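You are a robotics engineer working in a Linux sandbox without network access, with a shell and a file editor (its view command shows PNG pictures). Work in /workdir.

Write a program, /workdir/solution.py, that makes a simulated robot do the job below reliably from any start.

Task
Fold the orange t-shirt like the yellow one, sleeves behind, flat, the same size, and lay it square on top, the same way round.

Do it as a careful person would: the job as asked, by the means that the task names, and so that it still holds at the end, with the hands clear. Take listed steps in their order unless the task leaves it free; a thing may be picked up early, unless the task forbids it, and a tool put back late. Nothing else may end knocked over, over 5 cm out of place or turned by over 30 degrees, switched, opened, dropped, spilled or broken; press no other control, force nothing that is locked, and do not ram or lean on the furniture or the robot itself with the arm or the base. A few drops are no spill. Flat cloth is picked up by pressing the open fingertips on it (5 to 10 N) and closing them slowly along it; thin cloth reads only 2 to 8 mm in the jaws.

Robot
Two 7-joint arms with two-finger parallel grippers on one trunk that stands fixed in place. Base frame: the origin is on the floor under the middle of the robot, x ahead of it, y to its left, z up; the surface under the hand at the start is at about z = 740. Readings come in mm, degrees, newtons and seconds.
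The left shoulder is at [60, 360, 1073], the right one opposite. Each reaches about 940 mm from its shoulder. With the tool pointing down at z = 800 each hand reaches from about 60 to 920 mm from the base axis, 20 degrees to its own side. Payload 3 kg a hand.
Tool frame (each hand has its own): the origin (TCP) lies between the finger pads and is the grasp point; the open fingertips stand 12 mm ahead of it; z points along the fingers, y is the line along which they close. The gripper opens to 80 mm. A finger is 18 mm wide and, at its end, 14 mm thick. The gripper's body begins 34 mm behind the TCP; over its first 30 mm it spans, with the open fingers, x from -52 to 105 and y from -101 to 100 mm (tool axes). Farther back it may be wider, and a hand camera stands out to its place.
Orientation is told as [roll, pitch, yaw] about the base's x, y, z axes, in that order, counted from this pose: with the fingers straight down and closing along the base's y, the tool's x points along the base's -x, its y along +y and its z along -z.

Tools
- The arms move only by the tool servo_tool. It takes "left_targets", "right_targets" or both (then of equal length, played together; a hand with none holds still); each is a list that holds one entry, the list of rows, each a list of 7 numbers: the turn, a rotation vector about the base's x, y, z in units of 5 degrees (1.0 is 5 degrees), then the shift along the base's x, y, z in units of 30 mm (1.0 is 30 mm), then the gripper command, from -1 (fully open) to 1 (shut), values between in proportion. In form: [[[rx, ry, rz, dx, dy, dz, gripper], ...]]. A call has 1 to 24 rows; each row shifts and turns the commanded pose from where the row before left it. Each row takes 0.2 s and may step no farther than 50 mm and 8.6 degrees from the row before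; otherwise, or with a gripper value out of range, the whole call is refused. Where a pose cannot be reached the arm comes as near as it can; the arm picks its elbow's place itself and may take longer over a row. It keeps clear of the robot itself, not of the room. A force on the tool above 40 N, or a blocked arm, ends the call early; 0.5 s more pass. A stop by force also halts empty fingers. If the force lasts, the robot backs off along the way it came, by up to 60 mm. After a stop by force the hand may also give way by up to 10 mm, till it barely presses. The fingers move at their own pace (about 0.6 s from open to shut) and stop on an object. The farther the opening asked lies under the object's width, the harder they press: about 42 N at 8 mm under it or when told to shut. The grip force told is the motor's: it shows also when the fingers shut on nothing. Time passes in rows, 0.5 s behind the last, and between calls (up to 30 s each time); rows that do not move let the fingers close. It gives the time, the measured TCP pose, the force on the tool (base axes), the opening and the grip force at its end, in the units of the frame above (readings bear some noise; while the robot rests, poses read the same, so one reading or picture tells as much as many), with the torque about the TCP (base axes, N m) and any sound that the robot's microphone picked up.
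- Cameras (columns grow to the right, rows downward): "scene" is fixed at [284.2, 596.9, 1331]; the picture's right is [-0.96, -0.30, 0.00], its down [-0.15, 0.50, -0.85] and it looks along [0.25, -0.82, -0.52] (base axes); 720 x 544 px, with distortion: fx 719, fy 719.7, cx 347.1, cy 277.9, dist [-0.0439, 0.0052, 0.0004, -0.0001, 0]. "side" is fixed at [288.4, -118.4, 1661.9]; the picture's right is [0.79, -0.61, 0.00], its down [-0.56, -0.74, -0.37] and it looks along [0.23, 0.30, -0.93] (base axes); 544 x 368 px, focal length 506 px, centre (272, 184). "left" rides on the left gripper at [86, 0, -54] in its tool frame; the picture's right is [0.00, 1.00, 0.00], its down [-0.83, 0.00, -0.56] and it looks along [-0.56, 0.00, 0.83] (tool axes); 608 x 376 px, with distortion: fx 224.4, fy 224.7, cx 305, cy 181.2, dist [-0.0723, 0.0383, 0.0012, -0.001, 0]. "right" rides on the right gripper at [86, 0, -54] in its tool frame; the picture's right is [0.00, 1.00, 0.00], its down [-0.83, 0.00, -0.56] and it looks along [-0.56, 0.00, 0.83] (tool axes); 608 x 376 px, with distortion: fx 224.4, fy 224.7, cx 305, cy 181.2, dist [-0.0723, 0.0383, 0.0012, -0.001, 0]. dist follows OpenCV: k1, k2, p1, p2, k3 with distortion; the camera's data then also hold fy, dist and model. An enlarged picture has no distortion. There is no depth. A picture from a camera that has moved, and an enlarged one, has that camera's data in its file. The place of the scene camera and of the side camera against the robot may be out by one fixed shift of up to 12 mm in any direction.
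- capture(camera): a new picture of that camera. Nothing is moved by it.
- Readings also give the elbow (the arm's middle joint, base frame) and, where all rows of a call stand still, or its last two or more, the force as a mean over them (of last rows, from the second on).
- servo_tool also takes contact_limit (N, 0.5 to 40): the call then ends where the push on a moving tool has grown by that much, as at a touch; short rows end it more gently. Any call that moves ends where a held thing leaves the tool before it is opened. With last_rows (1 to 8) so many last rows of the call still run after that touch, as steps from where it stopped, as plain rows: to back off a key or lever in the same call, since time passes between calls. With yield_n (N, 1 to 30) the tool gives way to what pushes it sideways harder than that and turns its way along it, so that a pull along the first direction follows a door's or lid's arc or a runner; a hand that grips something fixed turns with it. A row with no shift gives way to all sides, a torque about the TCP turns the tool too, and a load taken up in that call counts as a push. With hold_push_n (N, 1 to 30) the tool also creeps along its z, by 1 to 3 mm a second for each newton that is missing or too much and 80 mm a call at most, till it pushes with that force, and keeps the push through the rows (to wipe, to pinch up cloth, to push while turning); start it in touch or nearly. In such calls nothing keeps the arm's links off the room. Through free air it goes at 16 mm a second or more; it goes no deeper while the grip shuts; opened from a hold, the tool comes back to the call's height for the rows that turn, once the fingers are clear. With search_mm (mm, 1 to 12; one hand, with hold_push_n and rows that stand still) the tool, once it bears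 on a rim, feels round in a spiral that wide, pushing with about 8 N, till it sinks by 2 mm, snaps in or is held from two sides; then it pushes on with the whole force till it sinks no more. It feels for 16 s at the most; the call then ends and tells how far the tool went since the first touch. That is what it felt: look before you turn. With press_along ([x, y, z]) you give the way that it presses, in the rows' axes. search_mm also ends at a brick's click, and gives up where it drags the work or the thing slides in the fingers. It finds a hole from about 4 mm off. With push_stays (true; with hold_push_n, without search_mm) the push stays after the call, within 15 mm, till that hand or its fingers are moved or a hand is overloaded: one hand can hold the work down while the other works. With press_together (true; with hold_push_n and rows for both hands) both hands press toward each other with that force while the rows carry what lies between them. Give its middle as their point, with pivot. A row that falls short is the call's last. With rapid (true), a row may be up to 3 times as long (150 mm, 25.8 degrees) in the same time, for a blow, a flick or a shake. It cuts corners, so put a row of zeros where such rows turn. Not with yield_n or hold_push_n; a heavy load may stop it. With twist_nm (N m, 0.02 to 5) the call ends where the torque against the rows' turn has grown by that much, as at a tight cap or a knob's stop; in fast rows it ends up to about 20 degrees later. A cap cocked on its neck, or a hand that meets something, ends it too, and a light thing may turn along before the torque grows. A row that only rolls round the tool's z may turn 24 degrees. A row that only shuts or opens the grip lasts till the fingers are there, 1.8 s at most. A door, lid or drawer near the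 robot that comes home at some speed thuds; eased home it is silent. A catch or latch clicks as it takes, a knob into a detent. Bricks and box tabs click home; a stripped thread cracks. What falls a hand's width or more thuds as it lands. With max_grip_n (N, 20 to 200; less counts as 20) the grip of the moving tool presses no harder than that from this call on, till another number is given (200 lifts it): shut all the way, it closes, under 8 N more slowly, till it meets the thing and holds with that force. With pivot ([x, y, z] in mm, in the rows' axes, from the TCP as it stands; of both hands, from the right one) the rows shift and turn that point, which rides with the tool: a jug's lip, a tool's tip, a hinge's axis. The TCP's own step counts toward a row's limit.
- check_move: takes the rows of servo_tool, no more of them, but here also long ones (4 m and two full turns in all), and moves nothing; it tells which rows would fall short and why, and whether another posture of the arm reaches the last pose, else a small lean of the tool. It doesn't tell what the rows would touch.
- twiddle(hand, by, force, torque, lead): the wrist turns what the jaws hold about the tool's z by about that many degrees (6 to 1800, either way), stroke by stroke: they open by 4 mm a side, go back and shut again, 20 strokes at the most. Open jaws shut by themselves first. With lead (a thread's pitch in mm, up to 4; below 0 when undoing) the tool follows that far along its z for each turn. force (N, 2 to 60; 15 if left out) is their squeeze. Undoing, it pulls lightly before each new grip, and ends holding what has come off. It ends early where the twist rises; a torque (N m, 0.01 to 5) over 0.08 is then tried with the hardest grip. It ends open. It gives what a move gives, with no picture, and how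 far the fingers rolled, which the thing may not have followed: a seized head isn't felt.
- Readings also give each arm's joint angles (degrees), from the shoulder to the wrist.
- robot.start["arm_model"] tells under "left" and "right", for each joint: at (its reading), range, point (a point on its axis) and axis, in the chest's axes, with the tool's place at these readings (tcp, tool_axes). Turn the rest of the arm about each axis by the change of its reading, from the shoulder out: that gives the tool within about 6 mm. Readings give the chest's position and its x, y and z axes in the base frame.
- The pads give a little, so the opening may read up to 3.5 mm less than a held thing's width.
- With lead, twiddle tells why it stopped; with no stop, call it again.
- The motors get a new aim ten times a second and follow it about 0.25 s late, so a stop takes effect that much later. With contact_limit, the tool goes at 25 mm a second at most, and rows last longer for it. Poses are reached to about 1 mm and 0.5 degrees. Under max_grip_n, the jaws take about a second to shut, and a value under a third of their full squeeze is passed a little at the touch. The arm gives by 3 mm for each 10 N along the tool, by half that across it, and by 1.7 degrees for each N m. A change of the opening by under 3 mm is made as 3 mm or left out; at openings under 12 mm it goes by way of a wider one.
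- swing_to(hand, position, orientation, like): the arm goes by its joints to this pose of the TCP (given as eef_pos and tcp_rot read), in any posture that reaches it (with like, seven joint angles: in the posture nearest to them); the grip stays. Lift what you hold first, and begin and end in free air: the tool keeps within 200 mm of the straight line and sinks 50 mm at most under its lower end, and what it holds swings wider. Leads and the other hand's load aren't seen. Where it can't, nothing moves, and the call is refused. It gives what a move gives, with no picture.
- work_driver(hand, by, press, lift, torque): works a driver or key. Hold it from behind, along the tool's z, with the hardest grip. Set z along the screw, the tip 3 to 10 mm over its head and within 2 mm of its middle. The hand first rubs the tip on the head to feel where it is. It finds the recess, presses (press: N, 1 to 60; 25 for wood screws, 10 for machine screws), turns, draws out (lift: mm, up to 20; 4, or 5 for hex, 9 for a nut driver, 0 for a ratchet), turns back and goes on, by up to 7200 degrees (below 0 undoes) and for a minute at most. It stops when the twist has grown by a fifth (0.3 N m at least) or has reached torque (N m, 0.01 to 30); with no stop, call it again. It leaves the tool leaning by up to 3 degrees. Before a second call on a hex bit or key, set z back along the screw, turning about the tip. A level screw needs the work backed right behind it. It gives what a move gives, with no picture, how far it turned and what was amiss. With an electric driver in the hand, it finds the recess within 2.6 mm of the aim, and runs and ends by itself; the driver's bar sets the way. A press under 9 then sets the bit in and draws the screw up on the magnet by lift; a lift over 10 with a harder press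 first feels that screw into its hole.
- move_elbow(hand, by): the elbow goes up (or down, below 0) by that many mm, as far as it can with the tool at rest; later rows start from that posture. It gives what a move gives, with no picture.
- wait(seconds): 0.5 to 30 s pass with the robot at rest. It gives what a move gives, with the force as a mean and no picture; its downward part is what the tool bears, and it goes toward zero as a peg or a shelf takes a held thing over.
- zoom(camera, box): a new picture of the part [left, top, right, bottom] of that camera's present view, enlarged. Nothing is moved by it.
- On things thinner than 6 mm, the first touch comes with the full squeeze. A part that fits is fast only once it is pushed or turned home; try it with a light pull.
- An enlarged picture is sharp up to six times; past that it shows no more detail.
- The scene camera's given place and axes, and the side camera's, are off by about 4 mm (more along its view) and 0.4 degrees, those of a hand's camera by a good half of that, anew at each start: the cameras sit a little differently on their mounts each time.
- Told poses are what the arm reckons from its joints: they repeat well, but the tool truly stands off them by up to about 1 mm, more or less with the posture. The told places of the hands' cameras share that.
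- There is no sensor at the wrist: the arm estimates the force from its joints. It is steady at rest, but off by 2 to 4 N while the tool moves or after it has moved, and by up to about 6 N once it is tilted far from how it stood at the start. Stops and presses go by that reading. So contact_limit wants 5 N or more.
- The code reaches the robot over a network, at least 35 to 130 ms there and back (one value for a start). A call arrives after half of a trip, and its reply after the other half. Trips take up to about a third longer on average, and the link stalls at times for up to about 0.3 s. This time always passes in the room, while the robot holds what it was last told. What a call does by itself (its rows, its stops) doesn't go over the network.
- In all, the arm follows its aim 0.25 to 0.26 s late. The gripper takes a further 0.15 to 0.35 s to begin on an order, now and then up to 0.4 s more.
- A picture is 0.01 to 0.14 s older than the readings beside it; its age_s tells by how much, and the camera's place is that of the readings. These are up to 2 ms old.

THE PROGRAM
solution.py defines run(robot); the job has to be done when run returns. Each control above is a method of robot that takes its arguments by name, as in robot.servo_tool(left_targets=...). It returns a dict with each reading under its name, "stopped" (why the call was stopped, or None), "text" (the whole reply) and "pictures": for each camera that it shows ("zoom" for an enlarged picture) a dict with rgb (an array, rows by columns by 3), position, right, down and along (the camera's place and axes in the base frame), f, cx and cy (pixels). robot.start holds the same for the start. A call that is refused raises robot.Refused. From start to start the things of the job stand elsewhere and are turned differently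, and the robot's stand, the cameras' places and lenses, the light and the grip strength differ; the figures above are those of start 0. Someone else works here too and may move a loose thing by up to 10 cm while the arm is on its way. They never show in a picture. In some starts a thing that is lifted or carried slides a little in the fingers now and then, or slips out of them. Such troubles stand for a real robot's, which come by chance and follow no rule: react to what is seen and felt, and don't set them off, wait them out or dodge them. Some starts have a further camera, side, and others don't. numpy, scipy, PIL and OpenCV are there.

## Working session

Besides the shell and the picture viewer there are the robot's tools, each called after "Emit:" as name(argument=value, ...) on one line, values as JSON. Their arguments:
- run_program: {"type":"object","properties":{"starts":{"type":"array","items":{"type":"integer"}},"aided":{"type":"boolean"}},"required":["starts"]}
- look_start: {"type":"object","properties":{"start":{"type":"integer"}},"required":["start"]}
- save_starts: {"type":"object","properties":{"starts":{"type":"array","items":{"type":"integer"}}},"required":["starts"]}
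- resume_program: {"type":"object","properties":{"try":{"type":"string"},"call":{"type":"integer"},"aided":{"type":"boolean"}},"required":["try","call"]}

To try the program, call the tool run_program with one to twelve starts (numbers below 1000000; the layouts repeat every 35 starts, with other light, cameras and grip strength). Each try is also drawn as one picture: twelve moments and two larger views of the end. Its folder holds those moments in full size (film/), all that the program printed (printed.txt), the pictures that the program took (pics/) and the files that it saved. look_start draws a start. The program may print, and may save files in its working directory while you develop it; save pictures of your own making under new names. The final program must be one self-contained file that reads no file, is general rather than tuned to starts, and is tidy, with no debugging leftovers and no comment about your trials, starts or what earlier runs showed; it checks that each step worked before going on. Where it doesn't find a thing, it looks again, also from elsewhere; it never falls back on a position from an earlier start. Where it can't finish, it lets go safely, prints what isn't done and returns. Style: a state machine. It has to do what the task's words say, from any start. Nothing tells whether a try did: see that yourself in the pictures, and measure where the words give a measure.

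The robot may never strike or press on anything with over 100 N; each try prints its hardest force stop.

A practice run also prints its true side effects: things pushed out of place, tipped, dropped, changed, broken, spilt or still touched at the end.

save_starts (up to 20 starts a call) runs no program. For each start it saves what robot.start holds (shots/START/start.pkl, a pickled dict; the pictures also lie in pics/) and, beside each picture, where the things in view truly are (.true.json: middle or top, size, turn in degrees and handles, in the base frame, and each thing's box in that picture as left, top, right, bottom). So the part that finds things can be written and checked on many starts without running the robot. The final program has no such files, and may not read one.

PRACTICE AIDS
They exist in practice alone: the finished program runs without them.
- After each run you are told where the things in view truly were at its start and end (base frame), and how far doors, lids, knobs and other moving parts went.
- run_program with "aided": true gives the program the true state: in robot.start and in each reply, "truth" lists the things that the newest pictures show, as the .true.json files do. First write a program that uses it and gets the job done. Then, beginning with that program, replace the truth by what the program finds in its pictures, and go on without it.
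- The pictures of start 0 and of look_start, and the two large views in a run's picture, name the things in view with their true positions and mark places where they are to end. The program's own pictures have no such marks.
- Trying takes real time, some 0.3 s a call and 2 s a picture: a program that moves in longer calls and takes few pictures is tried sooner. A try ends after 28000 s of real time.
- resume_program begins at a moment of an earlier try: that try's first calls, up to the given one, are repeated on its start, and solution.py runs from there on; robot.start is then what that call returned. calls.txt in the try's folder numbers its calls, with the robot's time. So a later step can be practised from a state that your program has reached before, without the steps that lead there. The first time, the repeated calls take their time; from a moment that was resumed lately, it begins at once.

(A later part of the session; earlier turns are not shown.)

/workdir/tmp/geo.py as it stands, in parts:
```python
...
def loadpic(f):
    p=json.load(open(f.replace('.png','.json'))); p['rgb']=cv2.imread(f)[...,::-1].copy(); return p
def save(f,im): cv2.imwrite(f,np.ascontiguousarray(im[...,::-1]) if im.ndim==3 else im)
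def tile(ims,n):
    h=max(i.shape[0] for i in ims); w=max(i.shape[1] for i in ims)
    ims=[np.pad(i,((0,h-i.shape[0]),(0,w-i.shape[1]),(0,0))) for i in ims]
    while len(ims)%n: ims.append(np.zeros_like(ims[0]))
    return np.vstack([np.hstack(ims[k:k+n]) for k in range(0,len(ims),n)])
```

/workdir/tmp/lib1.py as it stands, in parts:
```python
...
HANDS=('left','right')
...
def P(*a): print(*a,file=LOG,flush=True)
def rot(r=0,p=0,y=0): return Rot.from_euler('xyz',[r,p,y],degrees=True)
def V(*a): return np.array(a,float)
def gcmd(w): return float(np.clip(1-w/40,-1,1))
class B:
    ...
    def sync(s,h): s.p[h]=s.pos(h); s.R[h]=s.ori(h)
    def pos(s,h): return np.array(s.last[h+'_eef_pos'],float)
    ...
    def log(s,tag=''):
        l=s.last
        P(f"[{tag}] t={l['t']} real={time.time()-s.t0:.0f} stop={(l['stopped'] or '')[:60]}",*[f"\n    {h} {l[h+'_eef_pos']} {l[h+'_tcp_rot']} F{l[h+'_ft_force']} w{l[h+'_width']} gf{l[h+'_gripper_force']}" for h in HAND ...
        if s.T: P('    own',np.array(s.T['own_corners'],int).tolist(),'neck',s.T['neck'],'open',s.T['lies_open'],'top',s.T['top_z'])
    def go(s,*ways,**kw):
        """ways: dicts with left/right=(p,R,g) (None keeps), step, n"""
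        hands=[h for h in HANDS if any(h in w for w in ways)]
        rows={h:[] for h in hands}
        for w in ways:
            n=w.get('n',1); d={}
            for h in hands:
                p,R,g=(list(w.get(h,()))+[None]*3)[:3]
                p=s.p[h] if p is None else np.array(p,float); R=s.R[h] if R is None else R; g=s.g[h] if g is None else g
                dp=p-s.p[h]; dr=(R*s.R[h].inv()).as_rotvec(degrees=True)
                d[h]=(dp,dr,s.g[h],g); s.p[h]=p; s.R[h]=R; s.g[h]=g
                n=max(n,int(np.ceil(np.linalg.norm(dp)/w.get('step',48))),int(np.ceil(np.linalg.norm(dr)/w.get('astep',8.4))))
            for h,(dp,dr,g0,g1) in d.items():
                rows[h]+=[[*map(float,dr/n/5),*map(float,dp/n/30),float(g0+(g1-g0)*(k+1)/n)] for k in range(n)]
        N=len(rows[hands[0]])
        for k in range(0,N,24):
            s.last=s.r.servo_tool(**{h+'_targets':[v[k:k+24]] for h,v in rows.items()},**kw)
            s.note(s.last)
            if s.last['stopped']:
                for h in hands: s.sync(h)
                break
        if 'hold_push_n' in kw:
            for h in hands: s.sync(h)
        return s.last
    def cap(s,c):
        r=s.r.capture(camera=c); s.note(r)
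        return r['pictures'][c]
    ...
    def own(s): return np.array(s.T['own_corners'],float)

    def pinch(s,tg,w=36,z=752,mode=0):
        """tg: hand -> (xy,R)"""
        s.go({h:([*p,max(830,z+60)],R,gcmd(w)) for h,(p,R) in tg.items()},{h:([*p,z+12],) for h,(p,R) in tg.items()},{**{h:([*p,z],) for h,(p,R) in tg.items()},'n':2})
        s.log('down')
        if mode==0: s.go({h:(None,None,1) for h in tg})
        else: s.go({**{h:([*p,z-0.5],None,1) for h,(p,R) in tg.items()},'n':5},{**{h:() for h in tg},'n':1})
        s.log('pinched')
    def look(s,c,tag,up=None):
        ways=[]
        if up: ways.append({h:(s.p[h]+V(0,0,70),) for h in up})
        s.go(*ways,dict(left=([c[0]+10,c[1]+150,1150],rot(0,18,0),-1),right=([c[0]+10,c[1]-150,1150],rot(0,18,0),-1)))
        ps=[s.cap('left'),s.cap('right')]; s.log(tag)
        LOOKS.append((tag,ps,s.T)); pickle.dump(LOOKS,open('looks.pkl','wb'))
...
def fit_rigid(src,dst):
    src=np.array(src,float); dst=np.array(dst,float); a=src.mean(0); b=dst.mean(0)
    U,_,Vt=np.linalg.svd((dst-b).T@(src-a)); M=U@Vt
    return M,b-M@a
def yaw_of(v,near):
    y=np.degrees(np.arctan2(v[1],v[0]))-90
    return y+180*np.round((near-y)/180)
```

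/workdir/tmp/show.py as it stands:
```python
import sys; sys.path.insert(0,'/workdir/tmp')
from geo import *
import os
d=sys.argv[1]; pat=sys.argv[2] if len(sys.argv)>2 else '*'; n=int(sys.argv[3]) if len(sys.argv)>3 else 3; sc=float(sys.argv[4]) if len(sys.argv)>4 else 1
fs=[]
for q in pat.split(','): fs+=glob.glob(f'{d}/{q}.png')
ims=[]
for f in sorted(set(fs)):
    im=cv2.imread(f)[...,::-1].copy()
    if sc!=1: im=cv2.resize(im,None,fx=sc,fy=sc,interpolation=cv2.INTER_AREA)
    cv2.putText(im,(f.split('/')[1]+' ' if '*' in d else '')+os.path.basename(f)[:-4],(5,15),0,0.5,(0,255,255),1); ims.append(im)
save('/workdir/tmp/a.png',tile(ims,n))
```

View /workdir/tmp/a.png

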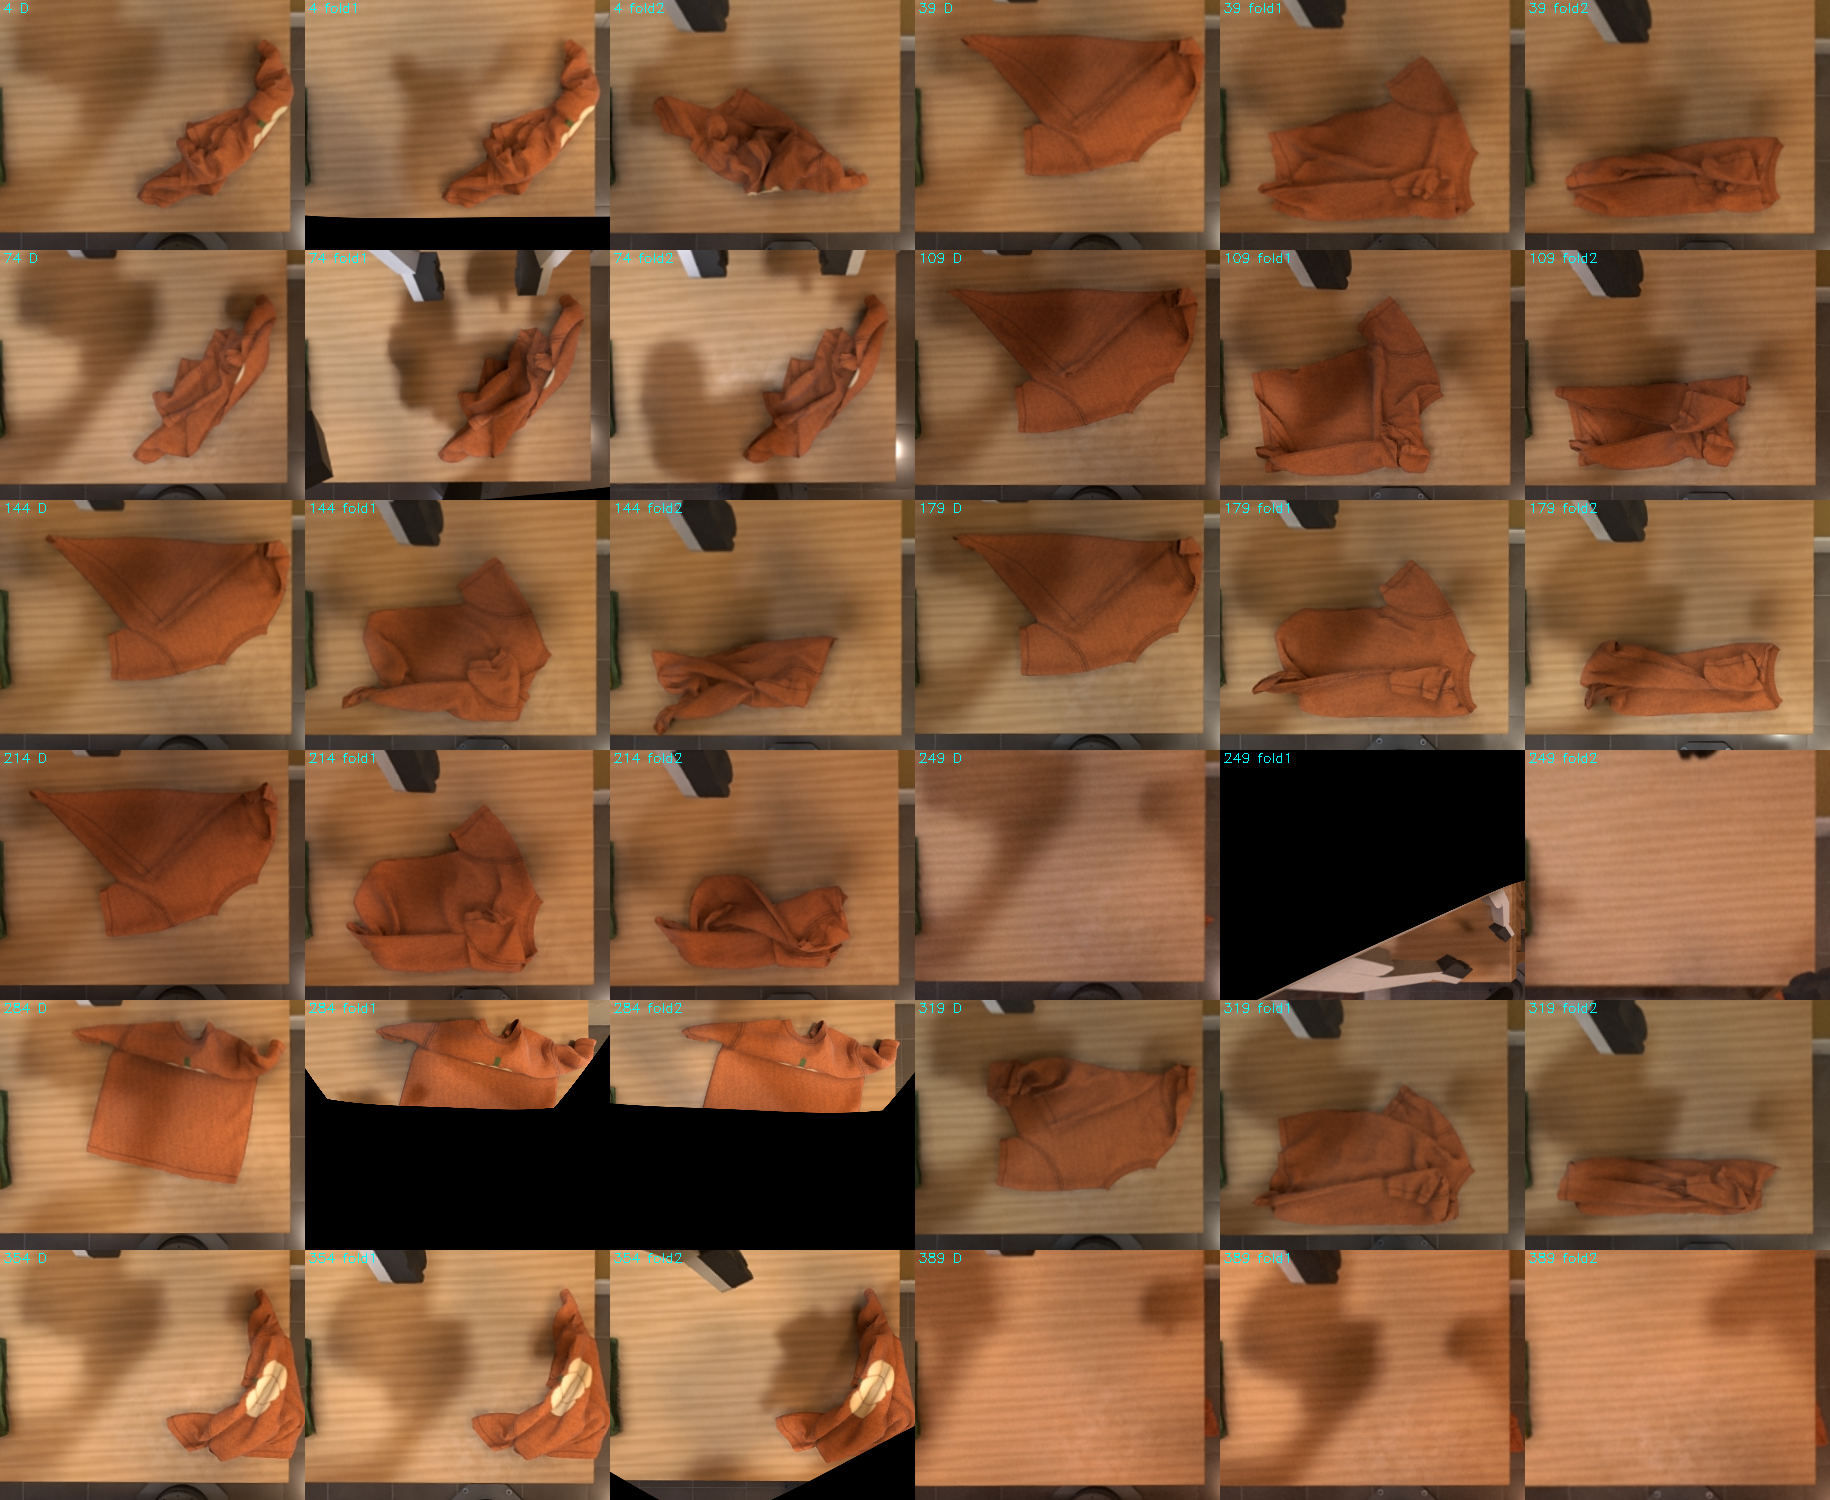

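```bash
cd /workdir; cut -c1-170 runs/007_start39/log.txt | awk '/^\[/{printf "\n%s",$0; next} /own/{printf "\n%s",$0;next} {printf " |%s",$0}' | sed 's/  */ /g' | cut -c1-260; for s in 4 74 249 354 389 284; do echo; echo $s; grep -A7 dragged runs/007_start$s/log.txt | sed 's/  */ /g' | sed -n '4,6p' | cut -c1-170; done;  python3 tmp/show.py 'runs/007_start*/pics' '0[01][0-9]_left' 4 0.7 2>&1; ls runs/007_start39/pics | grep png | tr '\n' ' '
```

```text
 |var 1 (190, 95) False 36 0 1
[down] t=3.0 real=17 stop= | left [603.8, 210.3, 1096.0] [0.0, 0.0, 0.0] F[0.1, -0.3, -0.9] w80.0 gf0.0 | right [611.9, -47.3, 756.5] [-0.3, -0.3, -0.2] F[-0.1, -3.0, 9.8] w50.1 gf0.8
 own [[538, -58, 742], [543, -127, 741], [606, -62, 743], [558, -21, 741]] neck [568.0, -37.0, 753.0] open 0.19 top 814.0
[pinched] t=10.4 real=150 stop= | left [603.9, 210.3, 1096.0] [0.0, 0.0, 0.1] F[0.0, -0.2, -0.6] w80.0 gf0.0 | right [613.6, -47.9, 756.6] [-0.1, -0.1, 0.0] F[1.0, -3.9, 8.5] w6.2 gf19.8
 own [[538, -57, 742], [543, -127, 741], [607, -47, 743], [555, -14, 741]] neck [567.0, -27.0, 753.0] open 0.19 top 816.0
[dragged] t=16.8 real=247 stop= | left [559.3, 60.6, 1051.1] [0.1, 24.7, 0.1] F[-0.7, -0.3, -0.4] w80.0 gf0.1 | right [559.9, -289.3, 1000.4] [-0.1, 0.0, 90.0] F[1.4, 0.7, 0.3] w5.1 gf35.8
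 own [[606, -71, 744], [582, -164, 763], [560, -298, 987], [545, -211, 741]] neck [575.0, -232.0, 805.0] open 0.2 top 1009.0
[down] t=20.6 real=287 stop= | left [602.6, -93.0, 754.9] [-0.2, 0.0, -90.1] F[-1.1, 0.5, 4.3] w50.1 gf0.6 | right [559.9, -289.4, 1000.4] [0.0, 0.0, 90.0] F[0.4, 0.1, -0.5] w5.1 gf36.0
 own [[604, -73, 744], [582, -164, 763], [560, -298, 987], [545, -211, 741]] neck [573.0, -233.0, 804.0] open 0.2 top 1009.0
[pinched] t=28.1 real=356 stop= | left [602.5, -93.2, 755.0] [0.2, -0.2, -89.9] F[-0.3, -0.1, 5.3] w4.1 gf21.4 | right [559.9, -289.3, 1000.4] [0.0, 0.0, 90.0] F[0.3, 0.1, -0.5] w5.1 gf36.0
 own [[602, -74, 743], [585, -163, 763], [560, -298, 987], [545, -211, 741]] neck [574.0, -232.0, 804.0] open 0.19 top 1009.0
[stretched] t=30.8 real=384 stop= | left [420.4, 160.1, 1089.7] [0.2, -0.1, -89.9] F[-0.3, -3.2, 0.3] w4.1 gf21.5 | right [419.7, -299.1, 1089.8] [-0.1, -0.1, 90.1] F[-0.9, 2.8, -0.4] w5.1 gf36.1
 own [[421, 179, 1078], [376, -66, 922], [420, -308, 1076], [428, 11, 805]] neck [390.0, -228.0, 881.0] open 0.17 top 1099.0
[D] t=37.2 real=431 stop= | left [591.5, 80.4, 1151.5] [-0.1, 18.1, 0.0] F[0.3, -0.4, -0.5] w79.8 gf0.0 | right [590.7, -219.7, 1150.4] [-0.2, 17.8, -0.3] F[0.0, 0.4, 1.0] w80.0 gf0.0
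 own [[755, 139, 749], [583, -92, 757], [736, -307, 759], [489, 1, 741]] neck [554.0, -248.0, 742.0] open 0.62 top 786.0 |M [[-0.65, 0.76], [0.76, 0.65]] [ 546.3813109 -258.66635476]
[down] t=42.7 real=446 stop= | left [751.8, 118.1, 756.1] [0.1, 0.0, -139.7] F[-0.5, 1.3, 4.1] w35.6 gf0.2 | right [519.3, -47.4, 754.4] [0.0, 0.1, 40.3] F[-2.2, 0.1, 2.6] w34.3 gf0.2
 own [[754, 130, 761], [583, -92, 757], [736, -307, 759], [487, -1, 741]] neck [555.0, -248.0, 743.0] open 0.62 top 786.0
[pinched] t=55.4 real=545 stop= | left [752.0, 118.1, 756.0] [0.2, 0.0, -139.7] F[0.9, 0.4, 5.5] w6.2 gf4.9 | right [519.9, -47.7, 754.5] [0.1, 0.1, 40.1] F[-1.1, -0.6, 3.8] w2.3 gf36.0
 own [[758, 124, 763], [577, -83, 757], [730, -298, 758], [497, -13, 741]] neck [549.0, -238.0, 743.0] open 0.62 top 785.0
[hang] t=59.6 real=584 stop= | left [760.3, 122.6, 1169.7] [0.1, -0.1, -89.9] F[-1.6, 0.1, 0.6] w2.8 gf35.6 | right [759.6, -193.9, 1210.5] [0.0, 0.0, 90.1] F[-0.5, 1.1, -0.5] w2.3 gf36.6
 own [[760, 132, 1176], [758, 131, 905], [795, -175, 790], [748, -188, 1158]] neck [753.0, -260.0, 1016.0] open 0.14 top 1209.0
[laid] t=63.5 real=610 stop= | left [384.5, 121.8, 808.6] [0.1, -0.1, -89.9] F[0.3, -0.2, -0.8] w2.8 gf35.7 | right [369.1, -194.5, 847.3] [0.0, 0.0, 90.0] F[1.7, 0.6, -0.5] w2.3 gf35.7
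 own [[384, 131, 815], [550, 122, 742], [720, -183, 741], [358, -187, 794]] neck [483.0, -266.0, 742.0] open 0.73 top 845.0
[fold1] t=69.6 real=642 stop= | left [542.1, 80.9, 1151.8] [0.0, 18.1, 0.5] F[0.0, -0.4, 0.3] w79.8 gf0.0 | right [540.2, -219.5, 1150.3] [0.1, 18.0, -0.4] F[-0.6, 0.8, -2.5] w80.0 gf0.1
 own [[469, 136, 771], [550, 122, 742], [720, -183, 741], [445, -186, 767]] neck [484.0, -267.0, 742.0] open 0.63 top 780.0 |M [[0.98, -0.18], [0.18, 0.98]] [ 484.3221103 -315.0399016]
[down] t=73.8 real=651 stop= | left [543.2, 101.9, 755.8] [0.2, 0.0, -79.4] F[-0.7, 0.6, 5.6] w35.6 gf0.1 | right [666.9, -202.7, 754.4] [0.0, -0.1, 100.4] F[-0.1, 0.2, 3.3] w36.1 gf0.0
 own [[469, 136, 771], [552, 121, 741], [721, -184, 741], [445, -186, 767]] neck [484.0, -267.0, 742.0] open 0.63 top 780.0
[pinched] t=77.5 real=680 stop=stopped in row 4 (left hand): the held thing left the tool; | left [543.1, 101.7, 756.3] [-0.1, -0.1, -79.5] F[-0.7, 0.0, 2.9] w11.5 gf0.0 | right [667.6, -203.2, 754.7] [0.0, 0.3, 100.1] F[-1.3, 0.4, 1.7] w7.6 gf0.2
 own [[480, 135, 773], [546, 122, 741], [710, -191, 745], [458, -188, 767]] neck [500.0, -269.0, 742.0] open 0.61 top 780.0
[fold2] t=85.1 real=727 stop= | left [510.0, 80.5, 1149.8] [0.2, 18.1, 0.2] F[0.0, 0.4, -0.6] w80.0 gf0.1 | right [509.9, -220.4, 1149.5] [-0.1, 17.8, -0.1] F[0.2, -0.5, 0.9] w79.8 gf0.0
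 own [[468, 139, 754], [478, 118, 760], [519, -219, 757], [458, -184, 768]] neck [497.0, -269.0, 742.0] open 0.37 top 789.0

4
 own [[535, -44, 742], [581, -55, 781], [582, -318, 789], [539, -9, 741]] neck [546.0, -127.0, 787.0] open 0.27 top 812.0
[down] t=13.8 real=201 stop= 
 left [538.5, -67.9, 759.2] [0.7, -0.3, -89.9] F[-3.2, 1.2, 14.1] w49.7 gf0.0 

74
 own [[535, -44, 742], [614, -59, 775], [581, -320, 792], [550, 0, 741]] neck [527.0, -128.0, 789.0] open 0.28 top 810.0
[down] t=18.8 real=260 stop= 
 left [538.3, -67.8, 759.1] [0.6, -0.2, -90.0] F[-2.2, 3.4, 13.8] w49.9 gf0.0 

249
 own [[556, -131, 742], [542, -219, 741], [554, -292, 986], [585, -99, 741]] neck [557.0, -207.0, 802.0] open 0.18 top 1008.0
[down] t=22.1 real=303 stop= 
 left [556.5, -143.2, 839.9] [-0.7, 0.8, -86.3] F[-0.3, 0.9, 2.1] w50.0 gf0.0 

354
 own [[556, -88, 742], [649, -202, 751], [555, -292, 987], [574, -70, 741]] neck [571.0, -200.0, 809.0] open 0.22 top 1008.0
[down] t=13.6 real=181 stop= 
 left [557.0, -110.4, 758.6] [-0.2, -0.3, -90.4] F[-1.8, 1.5, 8.1] w50.2 gf0.4 

389
 own [[535, -44, 742], [589, -18, 750], [582, -107, 1011], [536, 1, 741]] neck [562.0, -49.0, 805.0] open 0.17 top 1028.0
[down] t=18.4 real=237 stop= 
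 left [515.1, 28.1, 972.9] [-0.6, 4.2, -31.7] F[-0.5, 2.4, -1.7] w69.0 gf0.0 

284
 own [[562, -132, 742], [541, -224, 741], [554, -293, 992], [587, -102, 741]] neck [565.0, -208.0, 803.0] open 0.18 top 1010.0
[down] t=15.2 real=205 stop= 
 left [562.4, -153.8, 759.8] [-0.1, -0.3, -90.0] F[-2.3, 0.1, 9.6] w49.0 gf0.1 
000_left.png 000_right.png 000_scene.png 000_side.png 007_left.png 015_left.png 016_right.png 022_scene.png 023_side.png 025_side.png 029_left.png 030_right.png 037_left.png 038_right.png 
```

```bash
cd /workdir; for s in 4 74 109 144 214 249 284 319 354 389; do echo $s $(grep -m1 "stop=stopped" runs/007_start$s/log.txt | cut -c1-100); done; sed -n 2,13p runs/007_start4/log.txt | grep -v left | cut -c1-150; cat runs/007_start39/calls.txt | head -20 | tr '\n' ';'; python3 - <<'E'
import sys; sys.path.insert(0,'tmp')
from geo import *
ims=[]
for s in (4,39,109,144,179,214,249,284,319):
    f=sorted(glob.glob(f'runs/007_start{s}/pics/*left.png'))[1]
    ims.append(loadpic(f)['rgb'][30:330,30:430])
for s in (39,109,179):
    for c in ('scene','side'):
        f=sorted(glob.glob(f'runs/007_start{s}/pics/*{c}.png'))[1]
        ims.append(cv2.resize(loadpic(f)['rgb'],(400,300)))
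save('tmp/a.png',tile(ims,4))
E
```

```text
4 [stretched] t=21.7 real=368 stop=stopped in row 10 (left hand): the held thing left the tool;
74 [stretched] t=26.8 real=420 stop=stopped in row 9 (left hand): the held thing left the tool;
109 [down] t=57.8 real=583 stop=stopped in row 16 (right hand): the force on the tool passed
144 [down] t=51.9 real=493 stop=stopped in row 20 (right hand): the force on the tool passed
214 [down] t=54.0 real=521 stop=stopped in row 19 (right hand): the force on the tool passed
249
284 [hang] t=35.5 real=389 stop=stopped in row 4 (left hand): the force on the tool passed i
319
354 [stretched] t=22.3 real=328 stop=stopped in row 11 (left hand): the held thing left the tool;
389 [dragged] t=16.9 real=221 stop=stopped in row 4 (right hand): the force on the tool passed
[down] t=3.2 real=13 stop= 
    right [611.9, -48.0, 756.4] [-0.4, -0.2, 0.0] F[-1.7, 0.3, 10.0] w50.1 gf0.1
    own [[538, -58, 742], [543, -127, 741], [606, -62, 743], [558, -21, 741]] neck [568.0, -37.0, 753.0] open 0.19 top 814.0
[pinched] t=5.0 real=40 stop= 
    right [612.7, -48.0, 756.7] [0.0, -0.4, 0.0] F[0.8, 0.2, 9.2] w6.0 gf24.5
    own [[538, -57, 742], [543, -126, 741], [608, -47, 743], [554, -13, 741]] neck [566.0, -26.0, 753.0] open 0.19 top 815.0
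[dragged] t=9.9 real=140 stop= 
    right [585.5, -315.0, 802.3] [-0.1, -0.1, 44.4] F[-0.8, 0.5, 0.1] w5.8 gf23.4
    own [[535, -44, 742], [581, -55, 781], [582, -318, 789], [539, -9, 741]] neck [546.0, -127.0, 787.0] open 0.27 top 812.0
1 3.0 s servo_tool;2 10.4 s servo_tool;3 14.4 s servo_tool;4 16.8 s servo_tool;5 16.8 s capture;6 20.6 s servo_tool;7 28.1 s servo_tool;8 30.8 s servo_tool;9 34.0 s servo_tool;10 37.2 s servo_tool;11 37.3 s capture;12 37.4 s capture;13 42.7 s servo_tool;14 55.4 s servo_tool;15 59.6 s servo_tool;16 59.7 s capture;17 59.8 s capture;18 63.5 s servo_tool;19 63.6 s capture;20 66.4 s servo_tool;
```

View /workdir/tmp/a.png

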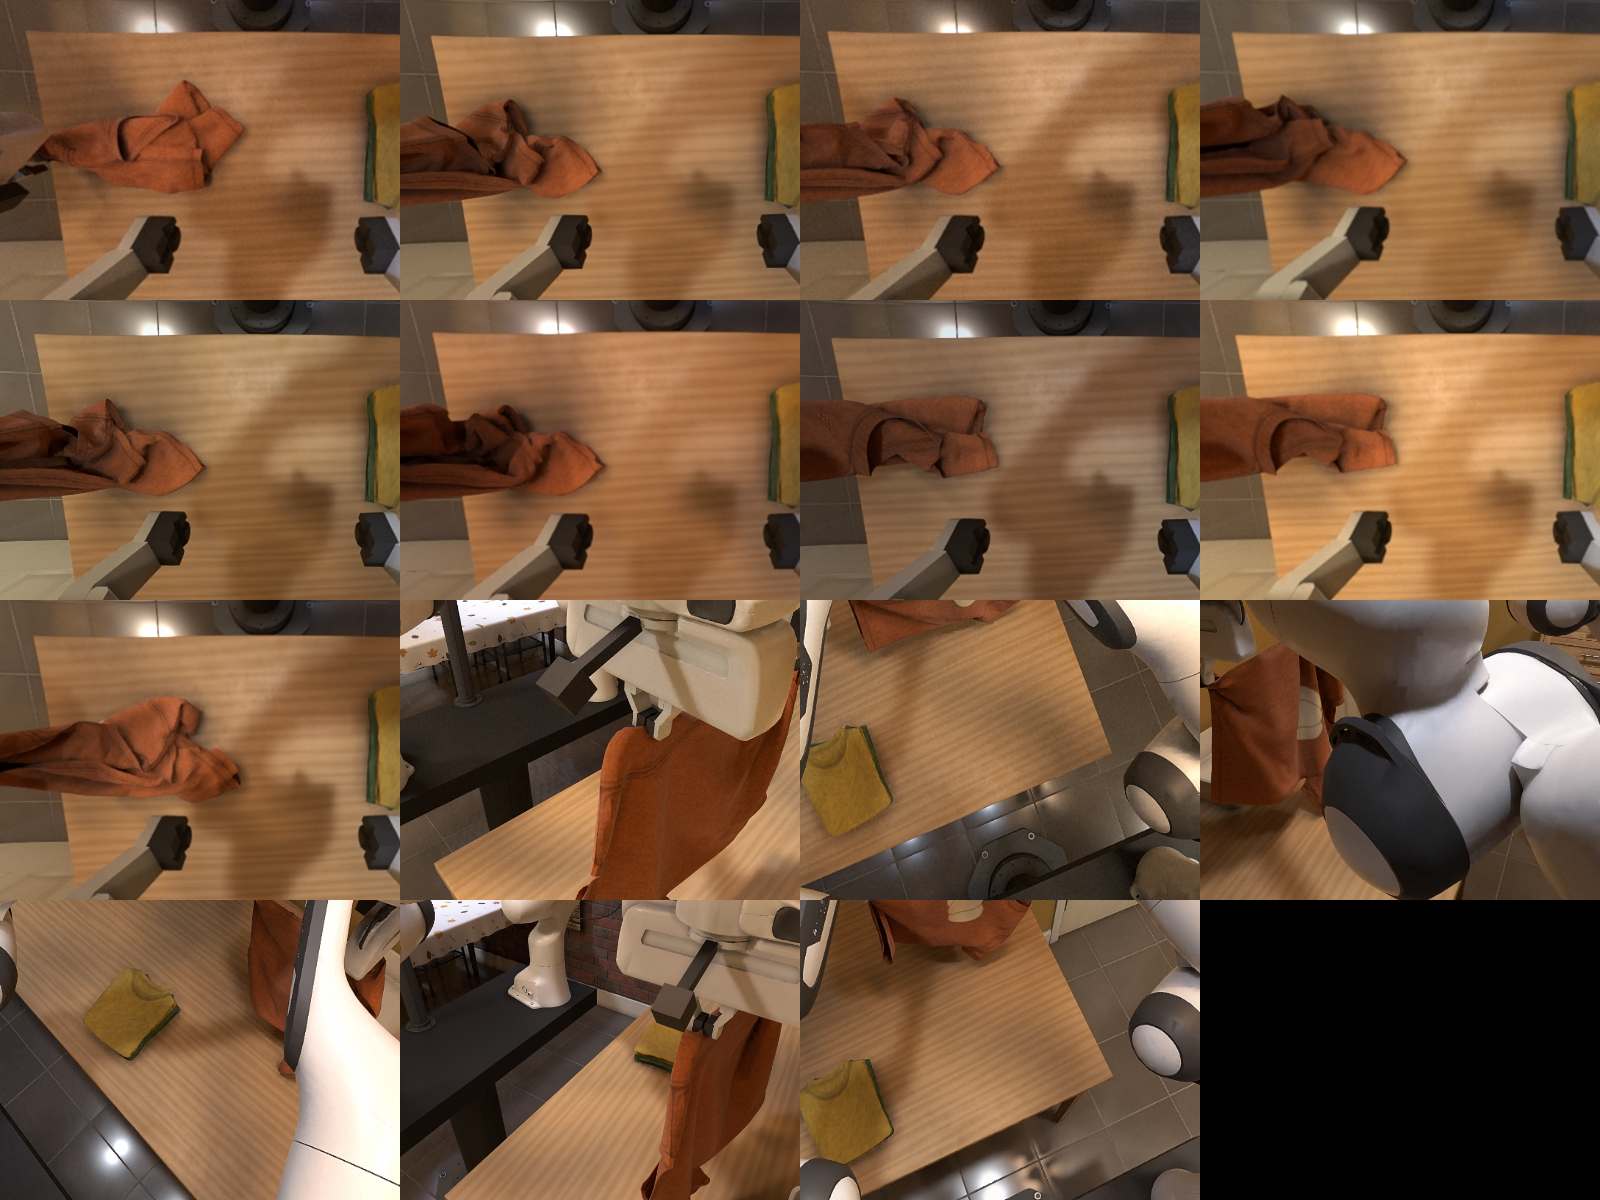

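```bash
cd /workdir; cat > tmp/c1.py <<'E'
import sys; sys.path.insert(0,'tmp')
from geo import *
ims=[]
def feats(rgb):
    f=np.log(cv2.GaussianBlur(rgb.astype('f4'),(0,0),1.0)+4)
    return f[...,0]-f[...,1], f[...,2]-f[...,1], f[...,1]
fs=[f'shots/{i}/pics/000_{c}.png' for i,c in [(29,'side'),(1,'left'),(19,'right'),(20,'right'),(10,'left'),(32,'right'),(7,'left'),(23,'right')]]+['runs/005_start0/pics/019_left.png','runs/005_start2/pics/019_left.png','runs/006_start249/pics/010_left.png','runs/006_start39/pics/010_left.png']
for f in fs:
    rgb=loadpic(f)['rgb']; a,b,l=feats(rgb)
    H=np.histogram2d(b.ravel(),a.ravel(),bins=(188,188),range=((-1.6,.4),(-.5,1.5)))[0]
    H=cv2.applyColorMap(np.uint8(np.clip(np.log1p(H)*35,0,255)),cv2.COLORMAP_INFERNO)[::-1,:,::-1]
    r=cv2.resize(rgb,(304,188),interpolation=cv2.INTER_AREA)
    g=cv2.resize(cv2.applyColorMap(np.uint8(np.clip((a+.6*b+.5)*220,0,255)),cv2.COLORMAP_TURBO)[...,::-1],(304,188),interpolation=cv2.INTER_AREA)
    ims.append(np.hstack([r,g,H]))
save('tmp/a.png',tile(ims,2))
E
python3 tmp/c1.py
```

```text
(no output)
```

View /workdir/tmp/a.png

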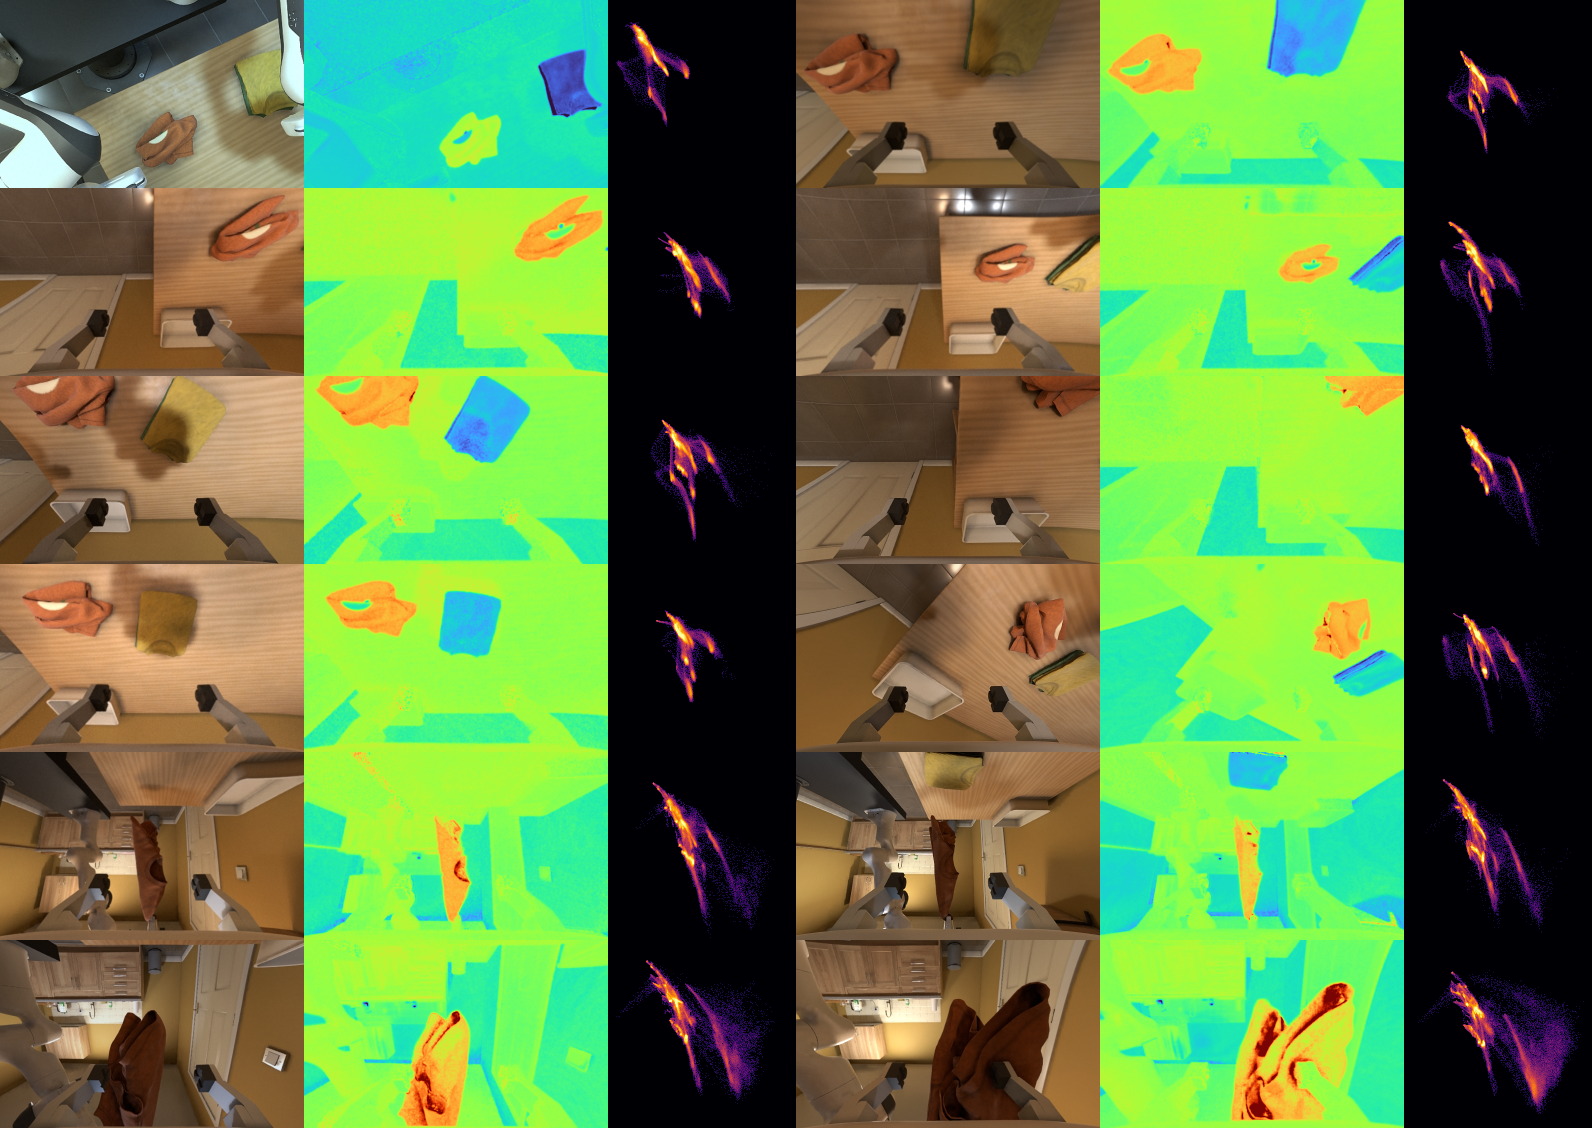

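```bash
cd /workdir; python3 - <<'E'
s=open('tmp/lib1.py').read()
s=s.replace('''            if s.last['stopped']:
                for h in hands: s.sync(h)
                break
''','''            if s.last['stopped'] or 'short' in s.last['text']:
                P('!!',[l for l in s.last['text'].split('\\n') if not re.match(r'(t:|left_|right_|chest|left j|right j)',l)])
                for h in hands: s.sync(h)
                break
        else:
            for h in hands:
                if np.linalg.norm(s.pos(h)-s.p[h])>15: P('?? off',h,s.pos(h),s.p[h],s.last['text'][:300])
''')
s=s.replace("def pinch(s,tg,w=36,z=752,mode=0):","def pinch(s,tg,w=44,z=750.5,mode=0):")
s=s.replace("max(830,z+60)","max(820,z+60)")
s=s.replace("{h:([*p,z+12],) for h,(p,R) in tg.items()},{**{h:([*p,z],) for h,(p,R) in tg.items()},'n':2}","{h:([*p,z+22],) for h,(p,R) in tg.items()},{**{h:([*p,z],) for h,(p,R) in tg.items()},'n':3}")
s=s.replace("rot(0,18,0),-1),right","rot(0,18,0),-1),right").replace("c[1]+150","c[1]+170").replace("c[1]-150","c[1]-170")
s+='''
def unit(v): v=np.array(v,float); return v/np.linalg.norm(v)
'''
open('tmp/lib1.py','w').write(s)
E
cat tmp/lib1.py > solution.py; cat >> solution.py <<'E'
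VAR=[('S','A','axis'),('D','A','cuff'),('S','B','axis'),('D','B','cuff'),('S','C','axis'),('D','X','axis'),('S','A','cuff'),('d','A','axis'),('S','B','cuff'),('d','C','lat'),('S','X','cuff'),('D','A','lat')]
def run(robot):
    b=B(robot)
    var=int(re.search(r'start(\d+)',os.getcwd()).group(1))//35%12
    path,order,sd=VAR[var]; P(var,VAR[var]); print(var,VAR[var])
    yc=-75; near=370; OPEN=gcmd(36)
    T=b.T
    c=np.array(T['centre']); q=np.array(T['corners']); 
    p=q[np.argmax(q[:,0])]; g=p[:2]+unit((c-p)[:2])*20
    b.go(dict(right=([520,-400,1050],rot(0,-30,45))))
    b.pinch(dict(left=(g,rot())),50,z=752)
    b.go(dict(left=([*g,900],)),dict(left=([560,20,1400],rot(0,0,-90)),right=([560,-260,1020],rot(0,-50,90))),dict(left=(),n=5)); b.cap('right'); b.log('lift')
    k=3 if path=='S' else 0
    R=rot(0,-70,90); z=R.apply([0,0,-1])
    t=b.own()[k]+V(0,0,18)
    b.go(dict(right=(t-z*110,R))); b.cap('right')
    t=b.own()[k]+V(0,0,18)
    b.go(dict(right=(t+z*5,R),step=30),dict(right=(None,None,1))); b.cap('right'); b.log('gripped')
    RL,RR=rot(0,0,-90),rot(0,0,90)
    def two(x,z,w,**kw): return dict(left=([x,yc+w/2,z],RL),right=([x,yc-w/2,z],RR),**kw)
    rel=dict(left=(None,None,OPEN),right=(None,None,OPEN))
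    if path=='S':
        b.go(two(450,1150,380),two(430,1100,420)); b.log('stretch')
        b.go(two(790,768,415),rel); b.look([600,yc],'S',up=HANDS)
    else:
        b.go(two(700,1130,380),two(780,1070,445)); b.log('stretch')
        b.go(two(430,768,440),rel); b.look([600,yc],'D',up=HANDS)
        o=b.own(); M,t=fit_rigid([(160,430),(247,105),(0,18)],[o[0,:2],o[3,:2],b.T['neck'][:2]])
        a=np.degrees(np.arctan2(-M[1,1],-M[0,1])); su=[80,105][var//2%2]; dd=(su-52)*0.45+27
        P('a',a,su)
        b.pinch(dict(left=(t+M@V(-su,dd),rot(0,0,-90+a)),right=(t+M@V(su,dd),rot(0,0,90+a))))
        b.go(dict(left=(b.p['left']+V(0,0,150),),right=(b.p['right']+V(0,0,150),)),two(near-20,1190,2*su+4),dict(left=(),n=2)); b.cap('scene'); b.cap('side'); b.log('hang')
        b.go(two(near+20,1140,2*su+4),two(near+440,768,2*su+4),rel); b.look([600,yc],'F1',up=HANDS)
    held=False
    if path!='d':
        o=b.own(); hl,hr=o[1,:2],o[0,:2]; u=unit(hl-hr); d=V(u[1],-u[0]); a=np.degrees(np.arctan2(d[1],d[0]))
        if order=='B':
            RL,RR=rot(0,0,0),rot(0,0,0); iu,idd=26,14
        else: iu,idd=16,28
        w=np.linalg.norm(hl-hr); w=318-2*iu
        b.pinch(dict(left=(hl-u*iu+d*idd,rot(0,0,a)*RL),right=(hr+u*iu+d*idd,rot(0,0,a)*RR)))
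        if order=='B': w-=30
        b.go(dict(left=(b.p['left']+V(0,0,150),),right=(b.p['right']+V(0,0,150),)),two(near+470,1200,w),dict(left=(),n=2)); b.cap('scene'); b.cap('side'); b.log('hang')
        b.go(two(near+470,1160,w),two(near+50,768,w)); b.log('laid')
        if order=='B':
            b.go(dict(left=([near+45,yc+90,800],)),dict(left=([near+45,yc+50,775],)),dict(left=(None,None,gcmd(24))),dict(left=([near+45,yc+50,830],)),dict(left=([near+45,yc+250,900],)))
            b.go(dict(right=([near+45,yc-90,800],)),dict(right=([near+45,yc-50,775],)),dict(right=(None,None,gcmd(24))))
        else: b.go(rel)
        b.look([600,yc],'F2',up=HANDS)
    o=b.own(); nk=V(*b.T['neck'][:2]); hm=(o[0,:2]+o[1,:2])/2; d=unit(hm-nk); u=V(d[1],-d[0]); top=nk-d*18
    def W(uu,dd): return top+u*uu+d*dd
    def UD(p): return V((p[:2]-top)@u,(p[:2]-top)@d)
    F=88
    def sleeve(s):
        tip=UD(b.own()[2 if s>0 else 3]); ax=unit(tip-V(s*132,38)); cf=V(-ax[1],ax[0])*s
        g=tip+cf*45-ax*(14 if sd=='cuff' else 26)
        cd={'cuff':cf,'axis':ax,'lat':V(1,0)}[sd]
        return g,u*cd[0]+d*cd[1],V(s*(2*F-abs(g[0])+12),[138,138,138][0])
    def hem(s):
        c=UD(b.own()[1 if s>0 else 0]); g=c+V(-s*20,-16)
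        return g,u,V(s*(2*F-abs(g[0])+14),g[1])
    def fold(items):
        Rs={h:rot(0,0,yaw_of(v[1],0)) for h,v in items.items()}
        b.pinch({h:(W(*v[0]),Rs[h]) for h,v in items.items()})
        ways=[]
        for ph in (45,90,135,180):
            w={'step':30}
            for h,(g,cd,e) in items.items():
                f=(1-np.cos(np.radians(ph)))/2; r=np.linalg.norm(e-g)/2
                w[h]=([*W(*(g+(e-g)*f)),757+0.85*r*np.sin(np.radians(ph))+18*ph/180],)
            ways.append(w)
        b.go(*ways,{h:(None,None,gcmd(30)) for h in items},{h:(b.p[h]*0+V(*W(*items[h][2]),850),) for h in items}); b.log('folded')
    park=dict(left=([550,yc+330,950],rot()),right=([550,yc-330,950],rot()))
    if order in 'AB':
        b.go(dict(right=park['right'])); fold(dict(left=sleeve(1))); b.go(dict(left=park['left'])); fold(dict(right=sleeve(-1)))
        b.look([600,yc],'sleeves')
        if order=='A':
            b.go(dict(right=park['right'])); fold(dict(left=hem(1))); b.go(dict(left=park['left'])); fold(dict(right=hem(-1)))
            b.look([600,yc],'strip')
    else:
        fold(dict(left=sleeve(1),right=hem(1)) if order=='C' else dict(right=sleeve(1),left=hem(1)))
        b.go(dict(left=(b.p['left']+V(0,150,60),),right=(b.p['right']+V(0,-150,60),)))
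        b.look([600,yc],'sleeves')
        fold(dict(right=sleeve(-1),left=hem(-1)) if order=='C' else dict(left=sleeve(-1),right=hem(-1)))
        b.go(dict(left=(b.p['left']+V(0,150,60),),right=(b.p['right']+V(0,-150,60),)))
        b.look([600,yc],'strip')
    # tail
    b.go(dict(right=park['right']))
    o=b.own(); hd=max(UD(o[0])[1],UD(o[1])[1]); hd=min(hd,432)
    wide=var%2==0
    g=V(0,hd-(16 if wide else 28)); Rt=rot(0,0,yaw_of(u if wide else d,-20))
    b.pinch(dict(left=(W(*g),Rt)),80 if wide else 50,z=756 if wide else 751)
    e=V(0,2*222-g[1]+20); r=(g[1]-e[1])/2
    b.go(*[dict(left=([*W(*(g+(e-g)*(1-np.cos(np.radians(ph)))/2)),760+0.85*r*np.sin(np.radians(ph))+35*ph/180],),step=35) for ph in (36,72,108,144,180)],dict(left=(None,None,gcmd(50))))
    b.look([650,yc],'packet',up=['left'])
    b.go(dict(right=park['right']))
    b.pinch(dict(left=(W(0,222-22),rot(0,0,yaw_of(d,90)))),70,z=765)
    Y=b.Y; ya=np.radians(Y['yaw']+90); pd=V(np.cos(ya),np.sin(ya),0); pc=V(*Y['centre'][:2],0)
    Rp=rot(0,0,np.degrees(ya)-90)
    b.go(dict(left=([*W(0,120),900],)),dict(left=([*W(0,50),1030],)),dict(left=([600,150,1040],rot(0,0,0))),dict(left=(pc+pd*125+V(0,0,1040),Rp)),dict(left=(),n=4)); b.cap('right'); b.cap('side'); b.log('over')
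    b.go(dict(left=(pc+pd*115+V(0,0,990),),step=25),dict(left=(pc-pd*95+V(0,0,815),),step=25),dict(left=(None,None,gcmd(50))))
    b.look([pc[0],pc[1]-120],'placed',up=['left'])
E
sed -i 's/for h in hands: s.sync(h)\n                break/XX/' solution.py
```

```text
(no output)
```

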